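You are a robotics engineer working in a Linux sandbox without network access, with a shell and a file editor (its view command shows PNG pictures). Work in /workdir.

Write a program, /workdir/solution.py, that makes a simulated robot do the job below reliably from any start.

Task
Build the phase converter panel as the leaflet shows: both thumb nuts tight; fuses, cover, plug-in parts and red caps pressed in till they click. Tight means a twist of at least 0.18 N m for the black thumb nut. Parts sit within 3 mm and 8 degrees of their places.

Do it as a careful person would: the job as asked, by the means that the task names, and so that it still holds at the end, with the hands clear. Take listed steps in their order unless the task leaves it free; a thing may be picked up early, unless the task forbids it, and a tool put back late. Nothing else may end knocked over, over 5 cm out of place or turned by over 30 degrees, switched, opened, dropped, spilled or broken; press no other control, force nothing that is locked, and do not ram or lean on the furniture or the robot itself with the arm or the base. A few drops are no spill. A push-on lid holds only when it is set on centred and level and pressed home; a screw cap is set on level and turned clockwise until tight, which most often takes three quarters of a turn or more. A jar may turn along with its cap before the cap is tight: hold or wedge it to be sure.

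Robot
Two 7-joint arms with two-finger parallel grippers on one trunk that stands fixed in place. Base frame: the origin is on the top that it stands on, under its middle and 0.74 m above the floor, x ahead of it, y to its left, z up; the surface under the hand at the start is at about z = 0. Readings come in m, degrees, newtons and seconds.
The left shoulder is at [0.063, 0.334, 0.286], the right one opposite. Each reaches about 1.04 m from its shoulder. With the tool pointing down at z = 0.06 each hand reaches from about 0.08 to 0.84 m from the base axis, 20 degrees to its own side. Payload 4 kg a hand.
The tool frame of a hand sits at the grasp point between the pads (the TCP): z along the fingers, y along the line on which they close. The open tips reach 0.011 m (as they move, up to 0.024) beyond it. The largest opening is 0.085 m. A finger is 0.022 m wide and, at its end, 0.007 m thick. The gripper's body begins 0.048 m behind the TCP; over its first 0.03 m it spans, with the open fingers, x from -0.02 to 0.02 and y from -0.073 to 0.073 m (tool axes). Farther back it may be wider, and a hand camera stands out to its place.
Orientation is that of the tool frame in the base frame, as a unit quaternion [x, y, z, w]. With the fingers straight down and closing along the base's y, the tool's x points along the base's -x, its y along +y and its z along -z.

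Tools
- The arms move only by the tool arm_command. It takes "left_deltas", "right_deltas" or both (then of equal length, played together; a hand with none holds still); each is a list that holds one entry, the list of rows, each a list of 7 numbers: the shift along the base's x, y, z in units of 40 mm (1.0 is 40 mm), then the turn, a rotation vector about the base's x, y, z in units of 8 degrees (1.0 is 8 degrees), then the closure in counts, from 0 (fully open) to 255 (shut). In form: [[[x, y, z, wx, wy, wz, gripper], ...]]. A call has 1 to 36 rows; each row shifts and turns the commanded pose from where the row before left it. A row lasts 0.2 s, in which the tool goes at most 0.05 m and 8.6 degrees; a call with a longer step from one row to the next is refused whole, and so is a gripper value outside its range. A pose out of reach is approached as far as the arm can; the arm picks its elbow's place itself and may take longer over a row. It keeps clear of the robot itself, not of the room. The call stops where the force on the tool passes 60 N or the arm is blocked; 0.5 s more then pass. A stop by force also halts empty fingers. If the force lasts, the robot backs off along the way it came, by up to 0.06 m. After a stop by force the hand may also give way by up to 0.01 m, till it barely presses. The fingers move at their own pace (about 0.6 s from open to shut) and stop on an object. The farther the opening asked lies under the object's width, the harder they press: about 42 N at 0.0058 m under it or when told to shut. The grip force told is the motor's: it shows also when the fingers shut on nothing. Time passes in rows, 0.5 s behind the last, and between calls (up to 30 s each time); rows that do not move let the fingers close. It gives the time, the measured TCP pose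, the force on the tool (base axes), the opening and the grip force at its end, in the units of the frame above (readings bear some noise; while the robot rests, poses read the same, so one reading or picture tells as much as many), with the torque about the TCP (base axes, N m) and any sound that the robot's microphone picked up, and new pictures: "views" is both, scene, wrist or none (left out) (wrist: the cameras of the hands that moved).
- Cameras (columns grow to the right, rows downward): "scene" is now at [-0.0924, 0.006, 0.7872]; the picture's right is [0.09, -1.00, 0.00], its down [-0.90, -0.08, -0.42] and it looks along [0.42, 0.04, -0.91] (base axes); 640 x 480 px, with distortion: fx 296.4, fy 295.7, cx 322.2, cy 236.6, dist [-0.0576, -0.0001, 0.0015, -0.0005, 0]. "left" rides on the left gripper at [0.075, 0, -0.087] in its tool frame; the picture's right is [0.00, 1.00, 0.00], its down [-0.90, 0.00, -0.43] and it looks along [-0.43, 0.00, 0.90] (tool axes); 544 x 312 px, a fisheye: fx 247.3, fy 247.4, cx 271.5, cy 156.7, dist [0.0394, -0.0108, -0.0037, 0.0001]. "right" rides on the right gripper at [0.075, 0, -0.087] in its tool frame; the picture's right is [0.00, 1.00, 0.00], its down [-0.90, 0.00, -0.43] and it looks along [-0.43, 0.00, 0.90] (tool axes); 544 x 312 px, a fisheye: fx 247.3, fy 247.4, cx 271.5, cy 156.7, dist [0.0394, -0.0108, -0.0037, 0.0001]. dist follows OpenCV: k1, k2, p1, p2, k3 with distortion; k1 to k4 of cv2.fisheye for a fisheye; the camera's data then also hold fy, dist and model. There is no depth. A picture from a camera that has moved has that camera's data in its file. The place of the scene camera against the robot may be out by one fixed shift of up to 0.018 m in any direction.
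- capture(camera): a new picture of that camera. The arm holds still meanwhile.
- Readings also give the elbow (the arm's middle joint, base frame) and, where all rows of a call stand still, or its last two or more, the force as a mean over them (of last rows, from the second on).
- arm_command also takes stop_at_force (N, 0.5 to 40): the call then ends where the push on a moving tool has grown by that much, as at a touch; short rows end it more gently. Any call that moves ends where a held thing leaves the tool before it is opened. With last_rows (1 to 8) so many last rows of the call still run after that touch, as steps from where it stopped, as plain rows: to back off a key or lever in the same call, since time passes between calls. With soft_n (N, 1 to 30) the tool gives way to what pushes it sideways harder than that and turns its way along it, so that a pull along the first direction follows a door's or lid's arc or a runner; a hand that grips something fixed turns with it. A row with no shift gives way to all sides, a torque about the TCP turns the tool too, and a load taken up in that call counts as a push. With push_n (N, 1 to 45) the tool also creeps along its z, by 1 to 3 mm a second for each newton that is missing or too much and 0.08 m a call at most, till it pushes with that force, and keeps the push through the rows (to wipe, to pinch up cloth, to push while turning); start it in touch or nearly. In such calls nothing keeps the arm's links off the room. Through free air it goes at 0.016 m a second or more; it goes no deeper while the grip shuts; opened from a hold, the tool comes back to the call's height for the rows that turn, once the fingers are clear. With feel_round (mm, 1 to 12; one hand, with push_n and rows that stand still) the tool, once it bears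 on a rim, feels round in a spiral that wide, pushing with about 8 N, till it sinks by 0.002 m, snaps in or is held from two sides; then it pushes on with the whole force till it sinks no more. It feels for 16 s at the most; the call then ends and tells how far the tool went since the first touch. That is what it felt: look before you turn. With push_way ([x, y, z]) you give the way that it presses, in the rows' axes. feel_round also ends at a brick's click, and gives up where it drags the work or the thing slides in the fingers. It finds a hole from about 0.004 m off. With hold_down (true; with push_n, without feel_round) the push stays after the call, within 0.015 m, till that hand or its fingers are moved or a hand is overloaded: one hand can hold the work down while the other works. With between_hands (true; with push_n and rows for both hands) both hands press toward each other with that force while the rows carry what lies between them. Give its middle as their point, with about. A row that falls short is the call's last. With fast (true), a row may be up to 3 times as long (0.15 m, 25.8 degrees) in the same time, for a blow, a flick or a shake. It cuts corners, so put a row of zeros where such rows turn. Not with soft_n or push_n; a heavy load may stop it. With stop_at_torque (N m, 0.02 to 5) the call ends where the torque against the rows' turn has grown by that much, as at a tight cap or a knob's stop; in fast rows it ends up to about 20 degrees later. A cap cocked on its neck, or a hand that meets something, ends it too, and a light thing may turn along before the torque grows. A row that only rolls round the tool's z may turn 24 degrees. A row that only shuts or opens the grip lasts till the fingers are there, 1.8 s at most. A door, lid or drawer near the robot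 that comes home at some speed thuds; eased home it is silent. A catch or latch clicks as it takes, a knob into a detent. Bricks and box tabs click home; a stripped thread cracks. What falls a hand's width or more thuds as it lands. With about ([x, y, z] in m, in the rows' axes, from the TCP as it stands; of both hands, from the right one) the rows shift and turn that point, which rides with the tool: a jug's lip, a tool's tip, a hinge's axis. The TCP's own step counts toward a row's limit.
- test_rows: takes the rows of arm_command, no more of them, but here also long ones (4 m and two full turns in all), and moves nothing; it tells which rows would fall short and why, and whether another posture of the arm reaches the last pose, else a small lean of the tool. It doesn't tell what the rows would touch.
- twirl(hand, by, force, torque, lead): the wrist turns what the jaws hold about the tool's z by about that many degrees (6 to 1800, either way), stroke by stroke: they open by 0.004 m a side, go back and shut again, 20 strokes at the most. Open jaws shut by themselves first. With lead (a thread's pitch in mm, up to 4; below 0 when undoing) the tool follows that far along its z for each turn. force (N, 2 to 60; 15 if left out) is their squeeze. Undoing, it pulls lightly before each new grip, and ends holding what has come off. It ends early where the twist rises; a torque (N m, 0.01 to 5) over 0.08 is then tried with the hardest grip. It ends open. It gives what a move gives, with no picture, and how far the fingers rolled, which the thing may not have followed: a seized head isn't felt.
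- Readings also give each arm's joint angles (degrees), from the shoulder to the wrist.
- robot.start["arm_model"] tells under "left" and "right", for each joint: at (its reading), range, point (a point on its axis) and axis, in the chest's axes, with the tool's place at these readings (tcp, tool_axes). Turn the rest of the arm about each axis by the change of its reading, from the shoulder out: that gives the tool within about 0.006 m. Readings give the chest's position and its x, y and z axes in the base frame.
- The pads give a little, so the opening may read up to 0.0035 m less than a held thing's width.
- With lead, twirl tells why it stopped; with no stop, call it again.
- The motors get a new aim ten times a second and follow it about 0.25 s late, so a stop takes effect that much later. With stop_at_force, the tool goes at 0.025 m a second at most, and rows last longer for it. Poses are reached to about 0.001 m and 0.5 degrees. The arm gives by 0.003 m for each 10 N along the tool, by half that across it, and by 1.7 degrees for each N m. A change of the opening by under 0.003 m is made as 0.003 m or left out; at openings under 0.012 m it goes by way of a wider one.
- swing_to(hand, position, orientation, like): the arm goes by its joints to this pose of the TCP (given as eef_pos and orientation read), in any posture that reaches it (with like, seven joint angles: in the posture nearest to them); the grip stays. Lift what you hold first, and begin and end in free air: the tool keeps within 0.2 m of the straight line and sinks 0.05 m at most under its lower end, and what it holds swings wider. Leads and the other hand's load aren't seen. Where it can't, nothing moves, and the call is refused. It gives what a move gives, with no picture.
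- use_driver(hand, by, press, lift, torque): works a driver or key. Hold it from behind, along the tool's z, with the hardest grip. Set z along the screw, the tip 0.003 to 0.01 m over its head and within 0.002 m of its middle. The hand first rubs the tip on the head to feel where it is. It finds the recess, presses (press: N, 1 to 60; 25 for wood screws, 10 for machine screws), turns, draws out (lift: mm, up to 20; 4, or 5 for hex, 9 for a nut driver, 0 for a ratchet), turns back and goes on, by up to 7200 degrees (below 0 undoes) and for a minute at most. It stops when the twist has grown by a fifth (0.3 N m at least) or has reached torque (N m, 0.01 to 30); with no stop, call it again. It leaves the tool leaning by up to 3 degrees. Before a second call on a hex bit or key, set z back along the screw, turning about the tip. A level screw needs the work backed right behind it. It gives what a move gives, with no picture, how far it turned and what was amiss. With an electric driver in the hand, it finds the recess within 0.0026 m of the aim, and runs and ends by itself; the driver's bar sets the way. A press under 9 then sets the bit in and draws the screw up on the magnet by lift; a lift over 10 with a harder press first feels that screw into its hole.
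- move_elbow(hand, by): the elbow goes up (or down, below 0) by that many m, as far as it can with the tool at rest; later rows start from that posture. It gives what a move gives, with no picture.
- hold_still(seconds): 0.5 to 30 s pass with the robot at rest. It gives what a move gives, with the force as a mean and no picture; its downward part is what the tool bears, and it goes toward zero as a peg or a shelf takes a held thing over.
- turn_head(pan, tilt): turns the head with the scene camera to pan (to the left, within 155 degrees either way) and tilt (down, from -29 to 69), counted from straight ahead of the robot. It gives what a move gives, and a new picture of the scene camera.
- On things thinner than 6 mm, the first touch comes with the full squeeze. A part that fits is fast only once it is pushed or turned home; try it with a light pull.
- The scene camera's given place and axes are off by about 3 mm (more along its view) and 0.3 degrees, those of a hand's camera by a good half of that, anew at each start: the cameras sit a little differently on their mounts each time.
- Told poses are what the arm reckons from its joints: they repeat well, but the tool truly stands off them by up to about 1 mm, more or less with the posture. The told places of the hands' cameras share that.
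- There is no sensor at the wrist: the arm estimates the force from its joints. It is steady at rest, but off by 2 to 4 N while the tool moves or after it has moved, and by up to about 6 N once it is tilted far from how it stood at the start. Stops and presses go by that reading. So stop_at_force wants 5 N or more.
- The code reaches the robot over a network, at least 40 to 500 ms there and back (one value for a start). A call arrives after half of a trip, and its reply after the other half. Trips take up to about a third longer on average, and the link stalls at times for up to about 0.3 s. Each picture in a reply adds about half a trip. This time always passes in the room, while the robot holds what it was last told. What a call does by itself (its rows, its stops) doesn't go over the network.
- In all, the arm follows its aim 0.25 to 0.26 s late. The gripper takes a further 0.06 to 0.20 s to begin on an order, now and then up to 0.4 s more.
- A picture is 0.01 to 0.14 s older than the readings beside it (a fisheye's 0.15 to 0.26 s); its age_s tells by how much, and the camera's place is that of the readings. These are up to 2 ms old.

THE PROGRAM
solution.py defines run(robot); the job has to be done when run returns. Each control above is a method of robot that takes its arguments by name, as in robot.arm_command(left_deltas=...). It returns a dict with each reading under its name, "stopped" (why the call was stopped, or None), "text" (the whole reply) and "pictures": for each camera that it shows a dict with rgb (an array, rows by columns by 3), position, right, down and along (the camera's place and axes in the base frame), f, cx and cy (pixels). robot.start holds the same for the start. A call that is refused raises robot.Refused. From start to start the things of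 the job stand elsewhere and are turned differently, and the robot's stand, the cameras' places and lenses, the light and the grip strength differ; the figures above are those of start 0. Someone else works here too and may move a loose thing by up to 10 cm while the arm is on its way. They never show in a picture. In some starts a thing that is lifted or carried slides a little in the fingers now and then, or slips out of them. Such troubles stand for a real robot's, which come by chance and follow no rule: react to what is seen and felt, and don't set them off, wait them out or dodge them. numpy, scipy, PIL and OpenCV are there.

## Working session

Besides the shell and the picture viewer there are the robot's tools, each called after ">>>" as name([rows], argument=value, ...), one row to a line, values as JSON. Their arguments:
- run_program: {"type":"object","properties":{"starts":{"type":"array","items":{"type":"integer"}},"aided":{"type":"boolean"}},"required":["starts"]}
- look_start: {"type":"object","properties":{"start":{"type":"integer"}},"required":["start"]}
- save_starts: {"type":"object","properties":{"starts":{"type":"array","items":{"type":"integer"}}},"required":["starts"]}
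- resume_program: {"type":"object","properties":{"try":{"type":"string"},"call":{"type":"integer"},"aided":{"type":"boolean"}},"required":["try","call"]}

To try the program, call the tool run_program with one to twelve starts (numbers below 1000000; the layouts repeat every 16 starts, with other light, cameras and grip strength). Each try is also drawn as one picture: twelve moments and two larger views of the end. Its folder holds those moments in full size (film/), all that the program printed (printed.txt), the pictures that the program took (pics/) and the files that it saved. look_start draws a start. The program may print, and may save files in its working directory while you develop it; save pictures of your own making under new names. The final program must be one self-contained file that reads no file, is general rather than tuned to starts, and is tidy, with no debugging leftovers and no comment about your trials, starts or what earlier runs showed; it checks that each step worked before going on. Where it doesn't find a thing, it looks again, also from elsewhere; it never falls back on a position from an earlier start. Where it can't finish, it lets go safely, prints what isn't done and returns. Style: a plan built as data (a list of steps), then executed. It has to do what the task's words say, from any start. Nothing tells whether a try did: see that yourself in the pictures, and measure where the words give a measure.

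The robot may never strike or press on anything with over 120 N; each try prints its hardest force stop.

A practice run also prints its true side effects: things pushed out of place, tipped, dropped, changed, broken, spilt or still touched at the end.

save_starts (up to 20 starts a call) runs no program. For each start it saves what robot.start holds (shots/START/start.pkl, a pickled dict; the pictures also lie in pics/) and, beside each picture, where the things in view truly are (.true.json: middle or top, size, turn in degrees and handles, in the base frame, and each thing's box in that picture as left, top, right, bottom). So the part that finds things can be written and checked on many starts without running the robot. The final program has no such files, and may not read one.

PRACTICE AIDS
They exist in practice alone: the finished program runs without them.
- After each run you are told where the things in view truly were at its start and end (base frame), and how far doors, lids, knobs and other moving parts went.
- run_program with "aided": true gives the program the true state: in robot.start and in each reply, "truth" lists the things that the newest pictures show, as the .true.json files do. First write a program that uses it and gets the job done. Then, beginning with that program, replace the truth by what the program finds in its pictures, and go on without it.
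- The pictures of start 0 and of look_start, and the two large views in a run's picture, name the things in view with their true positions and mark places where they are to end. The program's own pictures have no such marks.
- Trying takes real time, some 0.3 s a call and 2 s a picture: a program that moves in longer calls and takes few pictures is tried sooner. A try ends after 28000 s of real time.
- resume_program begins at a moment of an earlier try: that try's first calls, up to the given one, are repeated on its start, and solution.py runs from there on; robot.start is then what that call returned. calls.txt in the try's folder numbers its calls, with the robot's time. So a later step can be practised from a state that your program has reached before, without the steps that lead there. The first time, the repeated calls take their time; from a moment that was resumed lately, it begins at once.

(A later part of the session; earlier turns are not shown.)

>>> run_program(starts=[304,305,306,307,308,309,310,311,312,313,314,315])

```text
start 304: the program ran to its end; ended at 1629 s after 626 calls; force stops 0; side effects: none; picture: runs/035_start304/film.png
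truly, at the start (base frame, m): panel chassis middle [0.227, 0.115, 0.056], turned 170.0 degrees; run capacitor middle [0.416, 0.409, 0.044], turned 158.0 degrees; start capacitor middle [0.438, 0.239, 0.044], turned 170.0 degrees; run capacitor middle [0.193, 0.492, 0.044], turned 58.0 degrees; brown clamp strap middle [0.329, 0.421, 0.016], turned -93.0 degrees; red terminal cap middle [0.263, 0.34, 0.009], turned -121.0 degrees; red terminal cap middle [0.477, 0.315, 0.009], turned -150.0 degrees; red terminal cap middle [0.342, 0.594, 0.009], turned -172.0 degrees; black thumb nut middle [0.345, -0.045, 0.008], turned 164.0 degrees; black thumb nut middle [0.493, -0.133, 0.008], turned -134.0 degrees; white contactor middle [0.459, -0.394, 0.022], turned 39.0 degrees; blue start relay middle [0.375, -0.119, 0.017], turned -35.0 degrees; green terminal block middle [0.485, -0.265, 0.01], turned 127.0 degrees; cartridge fuse middle [0.126, -0.24, 0.007], turned 150.0 degrees; cartridge fuse middle [0.13, -0.081, 0.007], turned 116.0 degrees; cartridge fuse middle [0.474, 0.0, 0.007], turned -79.0 degrees
truly, at the end (base frame, m): panel chassis middle [0.227, 0.116, 0.056], turned 170.0 degrees; run capacitor middle [0.27, 0.062, 0.074], turned -166.0 degrees; start capacitor middle [0.219, 0.07, 0.074], turned 177.0 degrees; run capacitor middle [0.168, 0.079, 0.074], turned 68.0 degrees; brown clamp strap middle [0.219, 0.071, 0.1], turned -10.0 degrees; red terminal cap middle [0.27, 0.062, 0.114], turned -117.0 degrees; red terminal cap middle [0.219, 0.07, 0.114], turned -115.0 degrees; red terminal cap middle [0.168, 0.079, 0.114], turned -167.0 degrees; black thumb nut middle [0.322, 0.052, 0.112], turned -178.0 degrees; black thumb nut middle [0.117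, 0.089, 0.112], turned 21.0 degrees; white contactor middle [0.345, 0.135, 0.061], turned 170.0 degrees; blue start relay middle [0.281, 0.146, 0.057], turned 169.0 degrees; green terminal block middle [0.112, 0.177, 0.047], turned 170.0 degrees; orange fuse cover middle [0.191, 0.163, 0.054], turned -10.0 degrees; brass foot plate middle [0.08, -0.67, 0.008], turned -90.0 degrees; brass thumb nut middle [0.195, -0.669, 0.007], turned 90.0 degrees
Done: press in the first fuse.
Done: press in the second fuse.
Done: press in the third fuse.
Done: press on the fuse cover.
Done: plug in the terminal block.
Trying again: the fingers met something on their way to the blue relay.
Done: plug in the relay.
Done: plug in the contactor.
Done: stand the first run capacitor in its ring.
Done: stand the start capacitor in its ring.
Done: stand the second run capacitor in its ring.
Done: lay the strap over the capacitors.
Done: screw the first thumb nut tight.
Done: screw the second thumb nut tight.
Done: press on the first red cap.
Done: press on the second red cap.
Done: press on the third red cap.

start 305: the program ran to its end; ended at 1928 s after 692 calls; force stops 0; side effects: none; picture: runs/035_start305/film.png
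truly, at the start (base frame, m): panel chassis middle [0.112, 0.163, 0.056], turned 179.0 degrees; run capacitor middle [0.233, 0.301, 0.044], turned -76.0 degrees; start capacitor middle [0.404, 0.428, 0.044], turned 99.0 degrees; run capacitor middle [0.343, 0.296, 0.044], turned 46.0 degrees; brown clamp strap middle [0.157, 0.394, 0.016], turned -96.0 degrees; red terminal cap middle [0.392, 0.605, 0.009], turned 56.0 degrees; red terminal cap middle [0.362, 0.144, 0.009], turned 177.0 degrees; red terminal cap middle [0.536, 0.461, 0.009], turned -103.0 degrees; black thumb nut middle [0.308, -0.126, 0.008], turned -108.0 degrees; black thumb nut middle [0.349, 0.095, 0.008], turned 119.0 degrees; white contactor middle [0.403, 0.018, 0.022], turned 74.0 degrees; blue start relay middle [0.511, -0.147, 0.017], turned 111.0 degrees; green terminal block middle [0.435, -0.082, 0.01], turned -41.0 degrees; cartridge fuse middle [0.4, -0.174, 0.007], turned -38.0 degrees; cartridge fuse middle [0.307, -0.254, 0.007], turned -109.0 degrees; cartridge fuse middle [0.508, -0.218, 0.007], turned 139.0 degrees
truly, at the end (base frame, m): panel chassis middle [0.112, 0.163, 0.056], turned 179.0 degrees; run capacitor middle [0.163, 0.117, 0.074], turned 133.0 degrees; start capacitor middle [0.111, 0.118, 0.074], turned 142.0 degrees; run capacitor middle [0.059, 0.118, 0.074], turned 39.0 degrees; brown clamp strap middle [0.111, 0.117, 0.1], turned -1.0 degrees; red terminal cap middle [0.059, 0.118, 0.114], turned -122.0 degrees; red terminal cap middle [0.163, 0.117, 0.114], turned 57.0 degrees; red terminal cap middle [0.111, 0.118, 0.114], turned -46.0 degrees; black thumb nut middle [0.007, 0.119, 0.112], turned -145.0 degrees; black thumb nut middle [0.215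, 0.115, 0.112], turned -124.0 degrees; white contactor middle [0.225, 0.201, 0.061], turned 179.0 degrees; blue start relay middle [0.161, 0.203, 0.056], turned 178.0 degrees; green terminal block middle [-0.012, 0.206, 0.047], turned 179.0 degrees; orange fuse cover middle [0.069, 0.204, 0.054], turned 179.0 degrees; brass baluster middle [0.225, -0.67, 0.03], turned -90.0 degrees; brass thumb nut middle [0.145, -0.619, 0.007], turned 90.0 degrees
Done: press in the first fuse.
Done: press in the second fuse.
Done: press in the third fuse.
Done: press on the fuse cover.
Done: plug in the terminal block.
Done: plug in the relay.
Done: plug in the contactor.
Done: stand the first run capacitor in its ring.
Done: stand the start capacitor in its ring.
Done: stand the second run capacitor in its ring.
Done: lay the strap over the capacitors.
Done: screw the first thumb nut tight.
Done: screw the second thumb nut tight.
Done: press on the first red cap.
Trying again: the red cap has turned in the fingers.
Done: press on the second red cap.
Done: press on the third red cap.

start 306: the program ran to its end; ended at 1588 s after 591 calls; force stops 0; side effects: none; picture: runs/035_start306/film.png
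truly, at the start (base frame, m): panel chassis middle [0.247, 0.103, 0.056], turned -122.0 degrees; run capacitor middle [0.453, 0.112, 0.044], turned -127.0 degrees; start capacitor middle [0.361, 0.532, 0.044], turned 69.0 degrees; run capacitor middle [0.398, 0.445, 0.044], turned -142.0 degrees; brown clamp strap middle [0.29, 0.447, 0.016], turned -90.0 degrees; red terminal cap middle [0.195, 0.338, 0.009], turned -114.0 degrees; red terminal cap middle [0.569, 0.48, 0.009], turned -157.0 degrees; red terminal cap middle [0.497, 0.542, 0.009], turned 139.0 degrees; black thumb nut middle [0.36, -0.394, 0.008], turned -164.0 degrees; black thumb nut middle [0.387, -0.291, 0.008], turned 150.0 degrees; white contactor middle [0.191, -0.16, 0.022], turned 32.0 degrees; blue start relay middle [0.459, -0.093, 0.017], turned -40.0 degrees; green terminal block middle [0.297, -0.274, 0.01], turned -95.0 degrees; cartridge fuse middle [0.379, -0.113, 0.007], turned 76.0 degrees; cartridge fuse middle [0.488, -0.336, 0.007], turned -140.0 degrees; cartridge fuse middle [0.441, -0.233, 0.007], turned -165.0 degrees
truly, at the end (base frame, m): panel chassis middle [0.247, 0.103, 0.056], turned -122.0 degrees; run capacitor middle [0.314, 0.123, 0.074], turned -103.0 degrees; start capacitor middle [0.286, 0.078, 0.074], turned 67.0 degrees; run capacitor middle [0.258, 0.034, 0.074], turned -144.0 degrees; brown clamp strap middle [0.286, 0.078, 0.1], turned 58.0 degrees; red terminal cap middle [0.314, 0.123, 0.114], turned 154.0 degrees; red terminal cap middle [0.286, 0.078, 0.114], turned -53.0 degrees; red terminal cap middle [0.258, 0.034, 0.114], turned 138.0 degrees; black thumb nut middle [0.231, -0.009, 0.112], turned 64.0 degrees; black thumb nut middle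 [0.341, 0.167, 0.112], turned -22.0 degrees; white contactor middle [0.273, 0.22, 0.061], turned -122.0 degrees; blue start relay middle [0.239, 0.165, 0.056], turned -121.0 degrees; green terminal block middle [0.147, 0.019, 0.047], turned -122.0 degrees; orange fuse cover middle [0.19, 0.087, 0.054], turned -122.0 degrees; brass foot plate middle [0.08, -0.67, 0.008], turned -90.0 degrees; brass thumb nut middle [0.195, -0.669, 0.007], turned 90.0 degrees
Done: press in the first fuse.
Done: press in the second fuse.
Done: press in the third fuse.
Done: press on the fuse cover.
Done: plug in the terminal block.
Done: plug in the relay.
Done: plug in the contactor.
Done: stand the first run capacitor in its ring.
Done: stand the start capacitor in its ring.
Done: stand the second run capacitor in its ring.
Done: lay the strap over the capacitors.
Done: screw the first thumb nut tight.
Done: screw the second thumb nut tight.
Done: press on the first red cap.
Done: press on the second red cap.
Done: press on the third red cap.

start 307: the program ran to its end; ended at 1722 s after 626 calls; force stops 0; side effects: none; picture: runs/035_start307/film.png
truly, at the start (base frame, m): panel chassis middle [0.298, 0.017, 0.056], turned -91.0 degrees; run capacitor middle [0.101, 0.187, 0.044], turned 75.0 degrees; start capacitor middle [0.488, 0.156, 0.044], turned 160.0 degrees; run capacitor middle [0.489, 0.289, 0.044], turned -146.0 degrees; brown clamp strap middle [0.291, 0.356, 0.016], turned -80.0 degrees; red terminal cap middle [0.441, 0.005, 0.009], turned 12.0 degrees; red terminal cap middle [0.147, 0.112, 0.009], turned -31.0 degrees; red terminal cap middle [0.449, 0.455, 0.009], turned -180.0 degrees; black thumb nut middle [0.507, -0.342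, 0.008], turned -116.0 degrees; black thumb nut middle [0.506, 0.0, 0.008], turned -115.0 degrees; white contactor middle [0.376, -0.197, 0.022], turned -63.0 degrees; blue start relay middle [0.174, -0.236, 0.017], turned 95.0 degrees; green terminal block middle [0.423, -0.313, 0.01], turned -119.0 degrees; cartridge fuse middle [0.481, -0.104, 0.007], turned 124.0 degrees; cartridge fuse middle [0.559, -0.251, 0.007], turned 166.0 degrees; cartridge fuse middle [0.357, -0.314, 0.007], turned -6.0 degrees
truly, at the end (base frame, m): panel chassis middle [0.298, 0.017, 0.056], turned -91.0 degrees; run capacitor middle [0.345, 0.068, 0.074], turned -179.0 degrees; start capacitor middle [0.344, 0.016, 0.074], turned 160.0 degrees; run capacitor middle [0.344, -0.036, 0.074], turned -11.0 degrees; brown clamp strap middle [0.344, 0.016, 0.1], turned -91.0 degrees; red terminal cap middle [0.345, 0.068, 0.114], turned -3.0 degrees; red terminal cap middle [0.344, 0.016, 0.114], turned -32.0 degrees; red terminal cap middle [0.344, -0.036, 0.114], turned -49.0 degrees; black thumb nut middle [0.342, -0.088, 0.112], turned 63.0 degrees; black thumb nut middle [0.346, 0.12, 0.112], turned 166.0 degrees; white contactor middle [0.26, 0.13, 0.061], turned -91.0 degrees; blue start relay middle [0.259, 0.066, 0.056], turned -92.0 degrees; green terminal block middle [0.256, -0.107, 0.047], turned -91.0 degrees; orange fuse cover middle [0.257, -0.026, 0.054], turned 89.0 degrees; brass thumb nut middle [0.195, -0.713, 0.007], turned 90.0 degrees; red hose plug middle [0.24, 0.654, 0.007], turned -137.0 degrees
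Done: press in the first fuse.
Done: press in the second fuse.
Done: press in the third fuse.
Done: press on the fuse cover.
Done: plug in the terminal block.
Done: plug in the relay.
Done: plug in the contactor.
Done: stand the first run capacitor in its ring.
Done: stand the start capacitor in its ring.
Done: stand the second run capacitor in its ring.
Done: lay the strap over the capacitors.
Done: screw the first thumb nut tight.
Done: screw the second thumb nut tight.
Done: press on the first red cap.
Done: press on the second red cap.
Done: press on the third red cap.

start 308: the program ran to its end; ended at 1922 s after 656 calls; force stops 0; side effects: none; picture: runs/035_start308/film.png
truly, at the start (base frame, m): panel chassis middle [0.242, -0.098, 0.056], turned -46.0 degrees; run capacitor middle [0.541, 0.184, 0.044], turned 143.0 degrees; start capacitor middle [0.364, 0.248, 0.044], turned -158.0 degrees; run capacitor middle [0.48, 0.358, 0.044], turned 95.0 degrees; brown clamp strap middle [0.285, 0.224, 0.016], turned -94.0 degrees; red terminal cap middle [0.213, 0.239, 0.009], turned 166.0 degrees; red terminal cap middle [0.409, 0.331, 0.009], turned 169.0 degrees; red terminal cap middle [0.449, 0.154, 0.009], turned 120.0 degrees; black thumb nut middle [0.148, -0.382, 0.008], turned 2.0 degrees; black thumb nut middle [0.488, -0.226, 0.008], turned 82.0 degrees; white contactor middle [0.437, -0.33, 0.022], turned -70.0 degrees; blue start relay middle [0.362, -0.353, 0.017], turned 90.0 degrees; green terminal block middle [0.532, -0.36, 0.01], turned -84.0 degrees; cartridge fuse middle [0.377, -0.416, 0.007], turned 17.0 degrees; cartridge fuse middle [0.549, -0.471, 0.007], turned -88.0 degrees; cartridge fuse middle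 [0.455, -0.121, 0.007], turned -63.0 degrees
truly, at the end (base frame, m): panel chassis middle [0.242, -0.098, 0.056], turned -46.0 degrees; run capacitor middle [0.24, -0.028, 0.074], turned -59.0 degrees; start capacitor middle [0.276, -0.065, 0.074], turned -160.0 degrees; run capacitor middle [0.312, -0.103, 0.074], turned 90.0 degrees; brown clamp strap middle [0.275, -0.065, 0.1], turned -46.0 degrees; red terminal cap middle [0.276, -0.065, 0.114], turned -15.0 degrees; red terminal cap middle [0.312, -0.103, 0.114], turned -15.0 degrees; red terminal cap middle [0.24, -0.028, 0.114], turned 78.0 degrees; black thumb nut middle [0.348, -0.14, 0.112], turned 78.0 degrees; black thumb nut middle [0.203, 0.009, 0.112], turned 45.0 degrees; white contactor middle [0.136, -0.045, 0.061], turned -46.0 degrees; blue start relay middle [0.18, -0.091, 0.057], turned -45.0 degrees; green terminal block middle [0.301, -0.215, 0.047], turned -46.0 degrees; orange fuse cover middle [0.244, -0.157, 0.054], turned 134.0 degrees; red hose plug middle [0.24, 0.554, 0.007], turned -137.0 degrees; brass thumb nut middle [0.195, -0.813, 0.007], turned 90.0 degrees
Done: press in the first fuse.
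Done: press in the second fuse.
Done: press in the third fuse.
Done: press on the fuse cover.
Trying again: the green terminal block slipped out of the fingers.
Trying again: the fingers did not close on the green terminal block as they should.
Trying again: the green terminal block slipped out of the fingers.
Done: plug in the terminal block.
Done: plug in the relay.
Done: plug in the contactor.
Done: stand the first run capacitor in its ring.
Done: stand the start capacitor in its ring.
Done: stand the second run capacitor in its ring.
Done: lay the strap over the capacitors.
Done: screw the first thumb nut tight.
Done: screw the second thumb nut tight.
Done: press on the first red cap.
Done: press on the second red cap.
Done: press on the third red cap.

start 309: the program ran to its end; ended at 2239 s after 867 calls; force stops 0; side effects: none; picture: runs/035_start309/film.png
truly, at the start (base frame, m): panel chassis middle [0.315, -0.05, 0.056], turned -90.0 degrees; run capacitor middle [0.516, 0.32, 0.044], turned 138.0 degrees; start capacitor middle [0.474, -0.002, 0.044], turned -162.0 degrees; run capacitor middle [0.15, 0.3, 0.044], turned -152.0 degrees; brown clamp strap middle [0.32, 0.278, 0.016], turned -97.0 degrees; red terminal cap middle [0.447, -0.191, 0.009], turned -48.0 degrees; red terminal cap middle [0.418, 0.194, 0.009], turned -48.0 degrees; red terminal cap middle [0.112, 0.058, 0.009], turned 35.0 degrees; black thumb nut middle [0.447, -0.093, 0.008], turned -2.0 degrees; black thumb nut middle [0.128, -0.089, 0.008], turned -85.0 degrees; white contactor middle [0.17, -0.33, 0.022], turned 145.0 degrees; blue start relay middle [0.365, -0.371, 0.017], turned 88.0 degrees; green terminal block middle [0.487, -0.379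, 0.01], turned -58.0 degrees; cartridge fuse middle [0.379, -0.268, 0.007], turned -118.0 degrees; cartridge fuse middle [0.494, -0.072, 0.007], turned 17.0 degrees; cartridge fuse middle [0.18, -0.092, 0.007], turned -25.0 degrees
truly, at the end (base frame, m): panel chassis middle [0.314, -0.05, 0.056], turned -90.0 degrees; run capacitor middle [0.361, -0.102, 0.074], turned 174.0 degrees; start capacitor middle [0.36, -0.05, 0.074], turned -162.0 degrees; run capacitor middle [0.36, 0.003, 0.074], turned -7.0 degrees; brown clamp strap middle [0.36, -0.05, 0.1], turned -90.0 degrees; red terminal cap middle [0.36, 0.003, 0.114], turned 51.0 degrees; red terminal cap middle [0.36, -0.05, 0.114], turned -134.0 degrees; red terminal cap middle [0.361, -0.102, 0.114], turned 42.0 degrees; black thumb nut middle [0.361, -0.153, 0.112], turned -66.0 degrees; black thumb nut middle [0.36, 0.055, 0.112], turned -22.0 degrees; white contactor middle [0.274, 0.062, 0.061], turned -90.0 degrees; blue start relay middle [0.274, -0.002, 0.056], turned -90.0 degrees; green terminal block middle [0.275, -0.175, 0.047], turned -90.0 degrees; orange fuse cover middle [0.275, -0.094, 0.054], turned 90.0 degrees; red hose plug middle [0.24, 0.604, 0.007], turned -138.0 degrees; brass thumb nut middle [0.195, -0.763, 0.007], turned 90.0 degrees
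Done: press in the first fuse.
Done: press in the second fuse.
Done: press in the third fuse.
Done: press on the fuse cover.
Done: plug in the terminal block.
Trying again: the blue relay slipped out of the fingers.
Trying again: there is no place for the blue relay.
Trying again: the blue relay slipped out of the fingers.
Done: plug in the relay.
Done: plug in the contactor.
Trying again: the run capacitor slipped out of the fingers.
Done: stand the first run capacitor in its ring.
Done: stand the start capacitor in its ring.
Done: stand the second run capacitor in its ring.
Done: lay the strap over the capacitors.
Trying again: the thumb nut slipped out of the fingers.
Done: screw the first thumb nut tight.
Done: screw the second thumb nut tight.
Done: press on the first red cap.
Done: press on the second red cap.
Done: press on the third red cap.

start 310: the program ran to its end; ended at 1785 s after 618 calls; force stops 0; side effects: none; picture: runs/035_start310/film.png
truly, at the start (base frame, m): panel chassis middle [0.29, 0.094, 0.056], turned -96.0 degrees; run capacitor middle [0.462, 0.391, 0.044], turned 54.0 degrees; start capacitor middle [0.485, 0.215, 0.044], turned -50.0 degrees; run capacitor middle [0.528, 0.513, 0.044], turned -17.0 degrees; brown clamp strap middle [0.313, 0.415, 0.016], turned -90.0 degrees; red terminal cap middle [0.149, 0.326, 0.009], turned -106.0 degrees; red terminal cap middle [0.453, 0.147, 0.009], turned 67.0 degrees; red terminal cap middle [0.249, 0.326, 0.009], turned 76.0 degrees; black thumb nut middle [0.441, -0.181, 0.008], turned -4.0 degrees; black thumb nut middle [0.363, -0.12, 0.008], turned -99.0 degrees; white contactor middle [0.451, -0.086, 0.022], turned 70.0 degrees; blue start relay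 middle [0.359, -0.221, 0.017], turned 126.0 degrees; green terminal block middle [0.287, -0.365, 0.01], turned 171.0 degrees; cartridge fuse middle [0.474, 0.021, 0.007], turned -51.0 degrees; cartridge fuse middle [0.138, -0.185, 0.007], turned 176.0 degrees; cartridge fuse middle [0.205, -0.326, 0.007], turned 178.0 degrees
truly, at the end (base frame, m): panel chassis middle [0.29, 0.094, 0.056], turned -96.0 degrees; run capacitor middle [0.341, 0.141, 0.074], turned -173.0 degrees; start capacitor middle [0.336, 0.089, 0.074], turned -56.0 degrees; run capacitor middle [0.331, 0.038, 0.074], turned -22.0 degrees; brown clamp strap middle [0.336, 0.089, 0.1], turned 84.0 degrees; red terminal cap middle [0.331, 0.038, 0.114], turned -173.0 degrees; red terminal cap middle [0.341, 0.141, 0.114], turned 90.0 degrees; red terminal cap middle [0.336, 0.089, 0.114], turned 70.0 degrees; black thumb nut middle [0.325, -0.014, 0.112], turned 128.0 degrees; black thumb nut middle [0.347, 0.193, 0.112], turned -12.0 degrees; white contactor middle [0.262, 0.21, 0.061], turned -96.0 degrees; blue start relay middle [0.255, 0.147, 0.057], turned -95.0 degrees; green terminal block middle [0.238, -0.026, 0.047], turned -96.0 degrees; orange fuse cover middle [0.246, 0.054, 0.054], turned 84.0 degrees; brass foot plate middle [0.08, -0.67, 0.008], turned -90.0 degrees; brass thumb nut middle [0.195, -0.669, 0.007], turned 90.0 degrees
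Done: press in the first fuse.
Done: press in the second fuse.
Done: press in the third fuse.
Done: press on the fuse cover.
Done: plug in the terminal block.
Done: plug in the relay.
Done: plug in the contactor.
Done: stand the first run capacitor in its ring.
Done: stand the start capacitor in its ring.
Done: stand the second run capacitor in its ring.
Done: lay the strap over the capacitors.
Done: screw the first thumb nut tight.
Trying again: the thumb nut slipped out of the fingers.
Done: screw the second thumb nut tight.
Done: press on the first red cap.
Done: press on the second red cap.
Done: press on the third red cap.

start 311: the program ran to its end; ended at 1764 s after 607 calls; force stops 0; side effects: none; picture: runs/035_start311/film.png
truly, at the start (base frame, m): panel chassis middle [0.317, -0.047, 0.056], turned -89.0 degrees; run capacitor middle [0.356, 0.297, 0.044], turned -72.0 degrees; start capacitor middle [0.177, 0.109, 0.044], turned 179.0 degrees; run capacitor middle [0.435, 0.428, 0.044], turned 100.0 degrees; brown clamp strap middle [0.224, 0.274, 0.016], turned -100.0 degrees; red terminal cap middle [0.456, -0.129, 0.009], turned 169.0 degrees; red terminal cap middle [0.456, 0.191, 0.009], turned -43.0 degrees; red terminal cap middle [0.459, 0.288, 0.009], turned 110.0 degrees; black thumb nut middle [0.454, -0.466, 0.008], turned -162.0 degrees; black thumb nut middle [0.461, -0.188, 0.008], turned 17.0 degrees; white contactor middle [0.461, -0.046, 0.022], turned -60.0 degrees; blue start relay middle [0.415, -0.382, 0.017], turned 116.0 degrees; green terminal block middle [0.357, -0.466, 0.01], turned -131.0 degrees; cartridge fuse middle [0.375, -0.274, 0.007], turned -67.0 degrees; cartridge fuse middle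 [0.116, -0.23, 0.007], turned 46.0 degrees; cartridge fuse middle [0.194, -0.173, 0.007], turned -11.0 degrees
truly, at the end (base frame, m): panel chassis middle [0.316, -0.047, 0.056], turned -89.0 degrees; run capacitor middle [0.362, 0.006, 0.074], turned -131.0 degrees; start capacitor middle [0.363, -0.046, 0.074], turned 179.0 degrees; run capacitor middle [0.364, -0.099, 0.074], turned -133.0 degrees; brown clamp strap middle [0.362, -0.046, 0.1], turned -89.0 degrees; red terminal cap middle [0.362, 0.006, 0.114], turned -68.0 degrees; red terminal cap middle [0.363, -0.046, 0.114], turned 136.0 degrees; red terminal cap middle [0.364, -0.099, 0.114], turned -123.0 degrees; black thumb nut middle [0.364, -0.15, 0.112], turned 31.0 degrees; black thumb nut middle [0.361, 0.058, 0.112], turned -38.0 degrees; white contactor middle [0.275, 0.064, 0.061], turned -89.0 degrees; blue start relay middle [0.275, 0.001, 0.057], turned -89.0 degrees; green terminal block middle [0.278, -0.173, 0.047], turned -89.0 degrees; orange fuse cover middle [0.277, -0.092, 0.054], turned -89.0 degrees; red hose plug middle [0.24, 0.604, 0.007], turned -137.0 degrees; brass thumb nut middle [0.195, -0.763, 0.007], turned 90.0 degrees
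Done: press in the first fuse.
Done: press in the second fuse.
Done: press in the third fuse.
Done: press on the fuse cover.
Done: plug in the terminal block.
Done: plug in the relay.
Done: plug in the contactor.
Done: stand the first run capacitor in its ring.
Done: stand the start capacitor in its ring.
Done: stand the second run capacitor in its ring.
Done: lay the strap over the capacitors.
Done: screw the first thumb nut tight.
Done: screw the second thumb nut tight.
Done: press on the first red cap.
Done: press on the second red cap.
Done: press on the third red cap.

start 312: the program ran to its end; ended at 1476 s after 559 calls; force stops 0; side effects: none; picture: runs/035_start312/film.png
truly, at the start (base frame, m): panel chassis middle [0.322, -0.001, 0.056], turned -89.0 degrees; run capacitor middle [0.539, 0.387, 0.044], turned 123.0 degrees; start capacitor middle [0.512, 0.197, 0.044], turned -24.0 degrees; run capacitor middle [0.347, 0.442, 0.044], turned -90.0 degrees; brown clamp strap middle [0.328, 0.286, 0.016], turned -82.0 degrees; red terminal cap middle [0.057, 0.136, 0.009], turned -26.0 degrees; red terminal cap middle [0.203, 0.055, 0.009], turned -96.0 degrees; red terminal cap middle [0.467, 0.291, 0.009], turned -21.0 degrees; black thumb nut middle [0.471, -0.145, 0.008], turned 176.0 degrees; black thumb nut middle [0.447, -0.207, 0.008], turned 14.0 degrees; white contactor middle [0.474, -0.487, 0.022], turned -8.0 degrees; blue start relay middle [0.498, -0.041, 0.017], turned -22.0 degrees; green terminal block middle [0.41, -0.302, 0.01], turned 147.0 degrees; cartridge fuse middle [0.14, 0.013, 0.007], turned 166.0 degrees; cartridge fuse middle [0.367, -0.214, 0.007], turned 30.0 degrees; cartridge fuse middle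 [0.327, -0.352, 0.007], turned -116.0 degrees
truly, at the end (base frame, m): panel chassis middle [0.322, -0.001, 0.056], turned -89.0 degrees; run capacitor middle [0.369, -0.053, 0.074], turned 124.0 degrees; start capacitor middle [0.369, 0.0, 0.074], turned -23.0 degrees; run capacitor middle [0.367, 0.052, 0.074], turned 39.0 degrees; brown clamp strap middle [0.369, -0.001, 0.1], turned -89.0 degrees; red terminal cap middle [0.369, 0.0, 0.114], turned 80.0 degrees; red terminal cap middle [0.367, 0.052, 0.114], turned 26.0 degrees; red terminal cap middle [0.369, -0.053, 0.114], turned 117.0 degrees; black thumb nut middle [0.367, 0.104, 0.112], turned -101.0 degrees; black thumb nut middle [0.369, -0.104, 0.112], turned -144.0 degrees; white contactor middle [0.281, 0.111, 0.061], turned -89.0 degrees; blue start relay middle [0.282, 0.047, 0.056], turned -89.0 degrees; green terminal block middle [0.283, -0.126, 0.047], turned -89.0 degrees; orange fuse cover middle [0.283, -0.045, 0.054], turned 91.0 degrees; brass thumb nut middle [0.195, -0.713, 0.007], turned 90.0 degrees; red hose plug middle [0.24, 0.654, 0.007], turned -137.0 degrees
Done: press in the first fuse.
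Done: press in the second fuse.
Done: press in the third fuse.
Done: press on the fuse cover.
Done: plug in the terminal block.
Trying again: the fingers did not close on the blue relay as they should.
Done: plug in the relay.
Done: plug in the contactor.
Done: stand the first run capacitor in its ring.
Done: stand the start capacitor in its ring.
Done: stand the second run capacitor in its ring.
Done: lay the strap over the capacitors.
Done: screw the first thumb nut tight.
Done: screw the second thumb nut tight.
Done: press on the first red cap.
Done: press on the second red cap.
Done: press on the third red cap.

start 313: the program ran to its end; ended at 1656 s after 562 calls; force stops 0; side effects: none; picture: runs/035_start313/film.png
truly, at the start (base frame, m): panel chassis middle [0.181, 0.017, 0.056], turned -82.0 degrees; run capacitor middle [0.393, 0.33, 0.044], turned 136.0 degrees; start capacitor middle [0.21, 0.225, 0.044], turned 43.0 degrees; run capacitor middle [0.478, 0.298, 0.044], turned -97.0 degrees; brown clamp strap middle [0.285, 0.31, 0.016], turned -90.0 degrees; red terminal cap middle [0.416, 0.233, 0.009], turned -147.0 degrees; red terminal cap middle [0.436, 0.104, 0.009], turned 155.0 degrees; red terminal cap middle [0.355, 0.463, 0.009], turned -88.0 degrees; black thumb nut middle [0.434, -0.026, 0.008], turned -17.0 degrees; black thumb nut middle [0.439, -0.096, 0.008], turned -8.0 degrees; white contactor middle [0.35, 0.049, 0.022], turned 140.0 degrees; blue start relay middle [0.15, -0.235, 0.017], turned 14.0 degrees; green terminal block middle [0.16, -0.4, 0.01], turned -157.0 degrees; cartridge fuse middle [0.354, -0.046, 0.007], turned 124.0 degrees; cartridge fuse middle [0.487, -0.31, 0.007], turned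 137.0 degrees; cartridge fuse middle [0.405, -0.235, 0.007], turned -19.0 degrees
truly, at the end (base frame, m): panel chassis middle [0.181, 0.017, 0.056], turned -82.0 degrees; run capacitor middle [0.219, 0.076, 0.074], turned -79.0 degrees; start capacitor middle [0.227, 0.024, 0.074], turned 171.0 degrees; run capacitor middle [0.233, -0.028, 0.074], turned 48.0 degrees; brown clamp strap middle [0.226, 0.024, 0.1], turned -82.0 degrees; red terminal cap middle [0.227, 0.024, 0.114], turned -140.0 degrees; red terminal cap middle [0.219, 0.076, 0.114], turned -152.0 degrees; red terminal cap middle [0.233, -0.028, 0.114], turned 55.0 degrees; black thumb nut middle [0.212, 0.127, 0.112], turned -36.0 degrees; black thumb nut middle [0.24, -0.08, 0.112], turned 6.0 degrees; white contactor middle [0.126, 0.123, 0.061], turned -82.0 degrees; blue start relay middle [0.135, 0.06, 0.057], turned -83.0 degrees; green terminal block middle [0.158, -0.112, 0.047], turned -82.0 degrees; orange fuse cover middle [0.147, -0.032, 0.054], turned 97.0 degrees; brass thumb nut middle [0.195, -0.713, 0.007], turned 90.0 degrees; red hose plug middle [0.24, 0.654, 0.007], turned -137.0 degrees
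Done: press in the first fuse.
Done: press in the second fuse.
Done: press in the third fuse.
Done: press on the fuse cover.
Done: plug in the terminal block.
Done: plug in the relay.
Done: plug in the contactor.
Done: stand the first run capacitor in its ring.
Done: stand the start capacitor in its ring.
Done: stand the second run capacitor in its ring.
Done: lay the strap over the capacitors.
Done: screw the first thumb nut tight.
Done: screw the second thumb nut tight.
Done: press on the first red cap.
Done: press on the second red cap.
Done: press on the third red cap.

start 314: the program ran to its end; ended at 2131 s after 778 calls; force stops 0; side effects: none; picture: runs/035_start314/film.png
truly, at the start (base frame, m): panel chassis middle [0.265, 0.05, 0.056], turned -90.0 degrees; run capacitor middle [0.437, 0.037, 0.044], turned 9.0 degrees; start capacitor middle [0.387, 0.378, 0.044], turned 7.0 degrees; run capacitor middle [0.315, 0.321, 0.044], turned -41.0 degrees; brown clamp strap middle [0.177, 0.375, 0.016], turned -94.0 degrees; red terminal cap middle [0.251, 0.448, 0.009], turned 42.0 degrees; red terminal cap middle [0.459, 0.403, 0.009], turned -156.0 degrees; red terminal cap middle [0.086, 0.14, 0.009], turned 90.0 degrees; black thumb nut middle [0.437, 0.125, 0.008], turned 171.0 degrees; black thumb nut middle [0.374, -0.242, 0.008], turned 74.0 degrees; white contactor middle [0.42, -0.072, 0.022], turned -164.0 degrees; blue start relay middle [0.311, -0.284, 0.017], turned -165.0 degrees; green terminal block middle [0.06, -0.238, 0.01], turned 105.0 degrees; cartridge fuse middle [0.148, -0.281, 0.007], turned -123.0 degrees; cartridge fuse middle [0.534, -0.279, 0.007], turned -120.0 degrees; cartridge fuse middle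 [0.478, -0.226, 0.007], turned -171.0 degrees
truly, at the end (base frame, m): panel chassis middle [0.265, 0.05, 0.056], turned -90.0 degrees; run capacitor middle [0.311, 0.103, 0.074], turned -31.0 degrees; start capacitor middle [0.31, 0.05, 0.074], turned 142.0 degrees; run capacitor middle [0.311, -0.002, 0.074], turned -40.0 degrees; brown clamp strap middle [0.31, 0.051, 0.1], turned -90.0 degrees; red terminal cap middle [0.311, -0.001, 0.114], turned -20.0 degrees; red terminal cap middle [0.31, 0.05, 0.114], turned -22.0 degrees; red terminal cap middle [0.311, 0.103, 0.114], turned -74.0 degrees; black thumb nut middle [0.311, 0.154, 0.112], turned 104.0 degrees; black thumb nut middle [0.311, -0.054, 0.112], turned 104.0 degrees; white contactor middle [0.225, 0.162, 0.061], turned -90.0 degrees; blue start relay middle [0.224, 0.099, 0.057], turned -89.0 degrees; green terminal block middle [0.225, -0.075, 0.047], turned -90.0 degrees; orange fuse cover middle [0.225, 0.006, 0.054], turned 90.0 degrees; brass thumb nut middle [0.145, -0.663, 0.007], turned 90.0 degrees; brass thumb nut middle [0.145, -0.719, 0.007], turned 90.0 degrees
Trying again: the fingers did not close on the fuse as they should.
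Done: press in the first fuse.
Done: press in the second fuse.
Done: press in the third fuse.
Trying again: the fuse cover slipped out of the fingers.
Trying again: the fuse cover is caught on the chassis.
Trying again: the fuse cover is caught on the chassis.
Trying again: the fuse cover is caught on the chassis.
Done: press on the fuse cover.
Done: plug in the terminal block.
Done: plug in the relay.
Trying again: the white contactor slipped out of the fingers.
Done: plug in the contactor.
Done: stand the first run capacitor in its ring.
Done: stand the start capacitor in its ring.
Done: stand the second run capacitor in its ring.
Done: lay the strap over the capacitors.
Done: screw the first thumb nut tight.
Done: screw the second thumb nut tight.
Done: press on the first red cap.
Done: press on the second red cap.
Done: press on the third red cap.

start 315: the program ran to its end; ended at 1811 s after 686 calls; force stops 0; side effects: none; picture: runs/035_start315/film.png
truly, at the start (base frame, m): panel chassis middle [0.252, -0.062, 0.056], turned -90.0 degrees; run capacitor middle [0.387, 0.22, 0.044], turned 4.0 degrees; start capacitor middle [0.325, 0.292, 0.044], turned -110.0 degrees; run capacitor middle [0.425, 0.043, 0.044], turned -8.0 degrees; brown clamp strap middle [0.191, 0.254, 0.016], turned -68.0 degrees; red terminal cap middle [0.424, 0.419, 0.009], turned -81.0 degrees; red terminal cap middle [0.405, 0.312, 0.009], turned 109.0 degrees; red terminal cap middle [0.3, 0.145, 0.009], turned -126.0 degrees; black thumb nut middle [0.37, -0.245, 0.008], turned -81.0 degrees; black thumb nut middle [0.386, -0.086, 0.008], turned 109.0 degrees; white contactor middle [0.555, -0.429, 0.022], turned 50.0 degrees; blue start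 relay middle [0.3, -0.451, 0.017], turned -91.0 degrees; green terminal block middle [0.306, -0.265, 0.01], turned -128.0 degrees; cartridge fuse middle [0.481, -0.351, 0.007], turned -100.0 degrees; cartridge fuse middle [0.403, -0.309, 0.007], turned 42.0 degrees; cartridge fuse middle [0.3, -0.351, 0.007], turned -34.0 degrees
truly, at the end (base frame, m): panel chassis middle [0.252, -0.062, 0.056], turned -90.0 degrees; run capacitor middle [0.298, -0.114, 0.074], turned 3.0 degrees; start capacitor middle [0.298, -0.062, 0.074], turned 4.0 degrees; run capacitor middle [0.299, -0.01, 0.074], turned -159.0 degrees; brown clamp strap middle [0.298, -0.062, 0.1], turned -90.0 degrees; red terminal cap middle [0.298, -0.114, 0.114], turned -88.0 degrees; red terminal cap middle [0.298, -0.062, 0.114], turned -116.0 degrees; red terminal cap middle [0.299, -0.01, 0.114], turned -126.0 degrees; black thumb nut middle [0.297, -0.166, 0.112], turned 133.0 degrees; black thumb nut middle [0.298, 0.042, 0.112], turned 178.0 degrees; white contactor middle [0.212, 0.051, 0.061], turned -90.0 degrees; blue start relay middle [0.212, -0.013, 0.056], turned -91.0 degrees; green terminal block middle [0.211, -0.186, 0.047], turned -90.0 degrees; orange fuse cover middle [0.211, -0.105, 0.054], turned -90.0 degrees; red hose plug middle [0.19, 0.604, 0.007], turned -137.0 degrees; brass thumb nut middle [0.145, -0.763, 0.007], turned 90.0 degrees
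Done: press in the first fuse.
Done: press in the second fuse.
Done: press in the third fuse.
Trying again: the fuse cover slipped out of the fingers.
Done: press on the fuse cover.
Done: plug in the terminal block.
Done: plug in the relay.
Done: plug in the contactor.
Done: stand the first run capacitor in its ring.
Trying again: the start capacitor slipped out of the fingers.
Done: stand the start capacitor in its ring.
Done: stand the second run capacitor in its ring.
Done: lay the strap over the capacitors.
Done: screw the first thumb nut tight.
Done: screw the second thumb nut tight.
Done: press on the first red cap.
Done: press on the second red cap.
Done: press on the third red cap.
```

```bash
cd /workdir; ls -d runs/035*; cmp solution.py dev/solution_clean_v1.py && echo same; wc -l solution.py; grep -nE "truth|open\(|pickle|imwrite|\.save\(" solution.py | head; ls runs/035_start314
```

```text
runs/035_start304
runs/035_start305
runs/035_start306
runs/035_start307
runs/035_start308
runs/035_start309
runs/035_start310
runs/035_start311
runs/035_start312
runs/035_start313
runs/035_start314
runs/035_start315
same
2655 solution.py
calls.txt
film
film.png
pics
printed.txt
solution.py
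```

View /workdir/runs/035_start314/film.png

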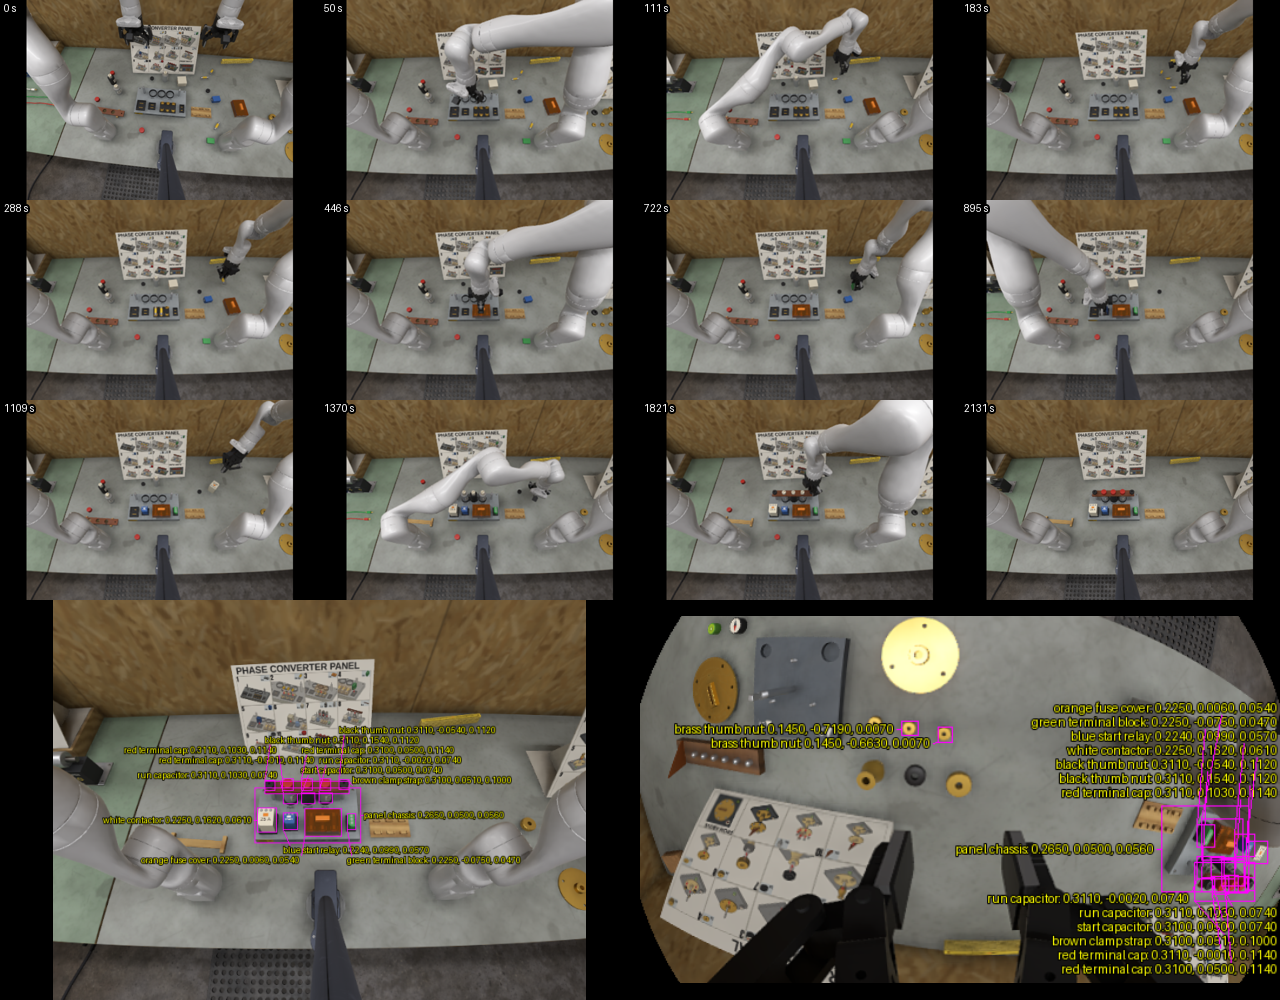

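```bash
cd /workdir; for d in runs/035_start3*; do echo "== $d  done: $(grep -c '^Done' $d/printed.txt)  same: $(cmp -s solution.py $d/solution.py && echo yes || echo no)"; grep -v '^Done' $d/printed.txt | cut -c1-170; done
```

```text
== runs/035_start304  done: 16  same: yes
Trying again: the fingers met something on their way to the blue relay.
== runs/035_start305  done: 16  same: yes
Trying again: the red cap has turned in the fingers.
== runs/035_start306  done: 16  same: yes
== runs/035_start307  done: 16  same: yes
== runs/035_start308  done: 16  same: yes
Trying again: the green terminal block slipped out of the fingers.
Trying again: the fingers did not close on the green terminal block as they should.
Trying again: the green terminal block slipped out of the fingers.
== runs/035_start309  done: 16  same: yes
Trying again: the blue relay slipped out of the fingers.
Trying again: there is no place for the blue relay.
Trying again: the blue relay slipped out of the fingers.
Trying again: the run capacitor slipped out of the fingers.
Trying again: the thumb nut slipped out of the fingers.
== runs/035_start310  done: 16  same: yes
Trying again: the thumb nut slipped out of the fingers.
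== runs/035_start311  done: 16  same: yes
== runs/035_start312  done: 16  same: yes
Trying again: the fingers did not close on the blue relay as they should.
== runs/035_start313  done: 16  same: yes
== runs/035_start314  done: 16  same: yes
Trying again: the fingers did not close on the fuse as they should.
Trying again: the fuse cover slipped out of the fingers.
Trying again: the fuse cover is caught on the chassis.
Trying again: the fuse cover is caught on the chassis.
Trying again: the fuse cover is caught on the chassis.
Trying again: the white contactor slipped out of the fingers.
== runs/035_start315  done: 16  same: yes
Trying again: the fuse cover slipped out of the fingers.
Trying again: the start capacitor slipped out of the fingers.
```

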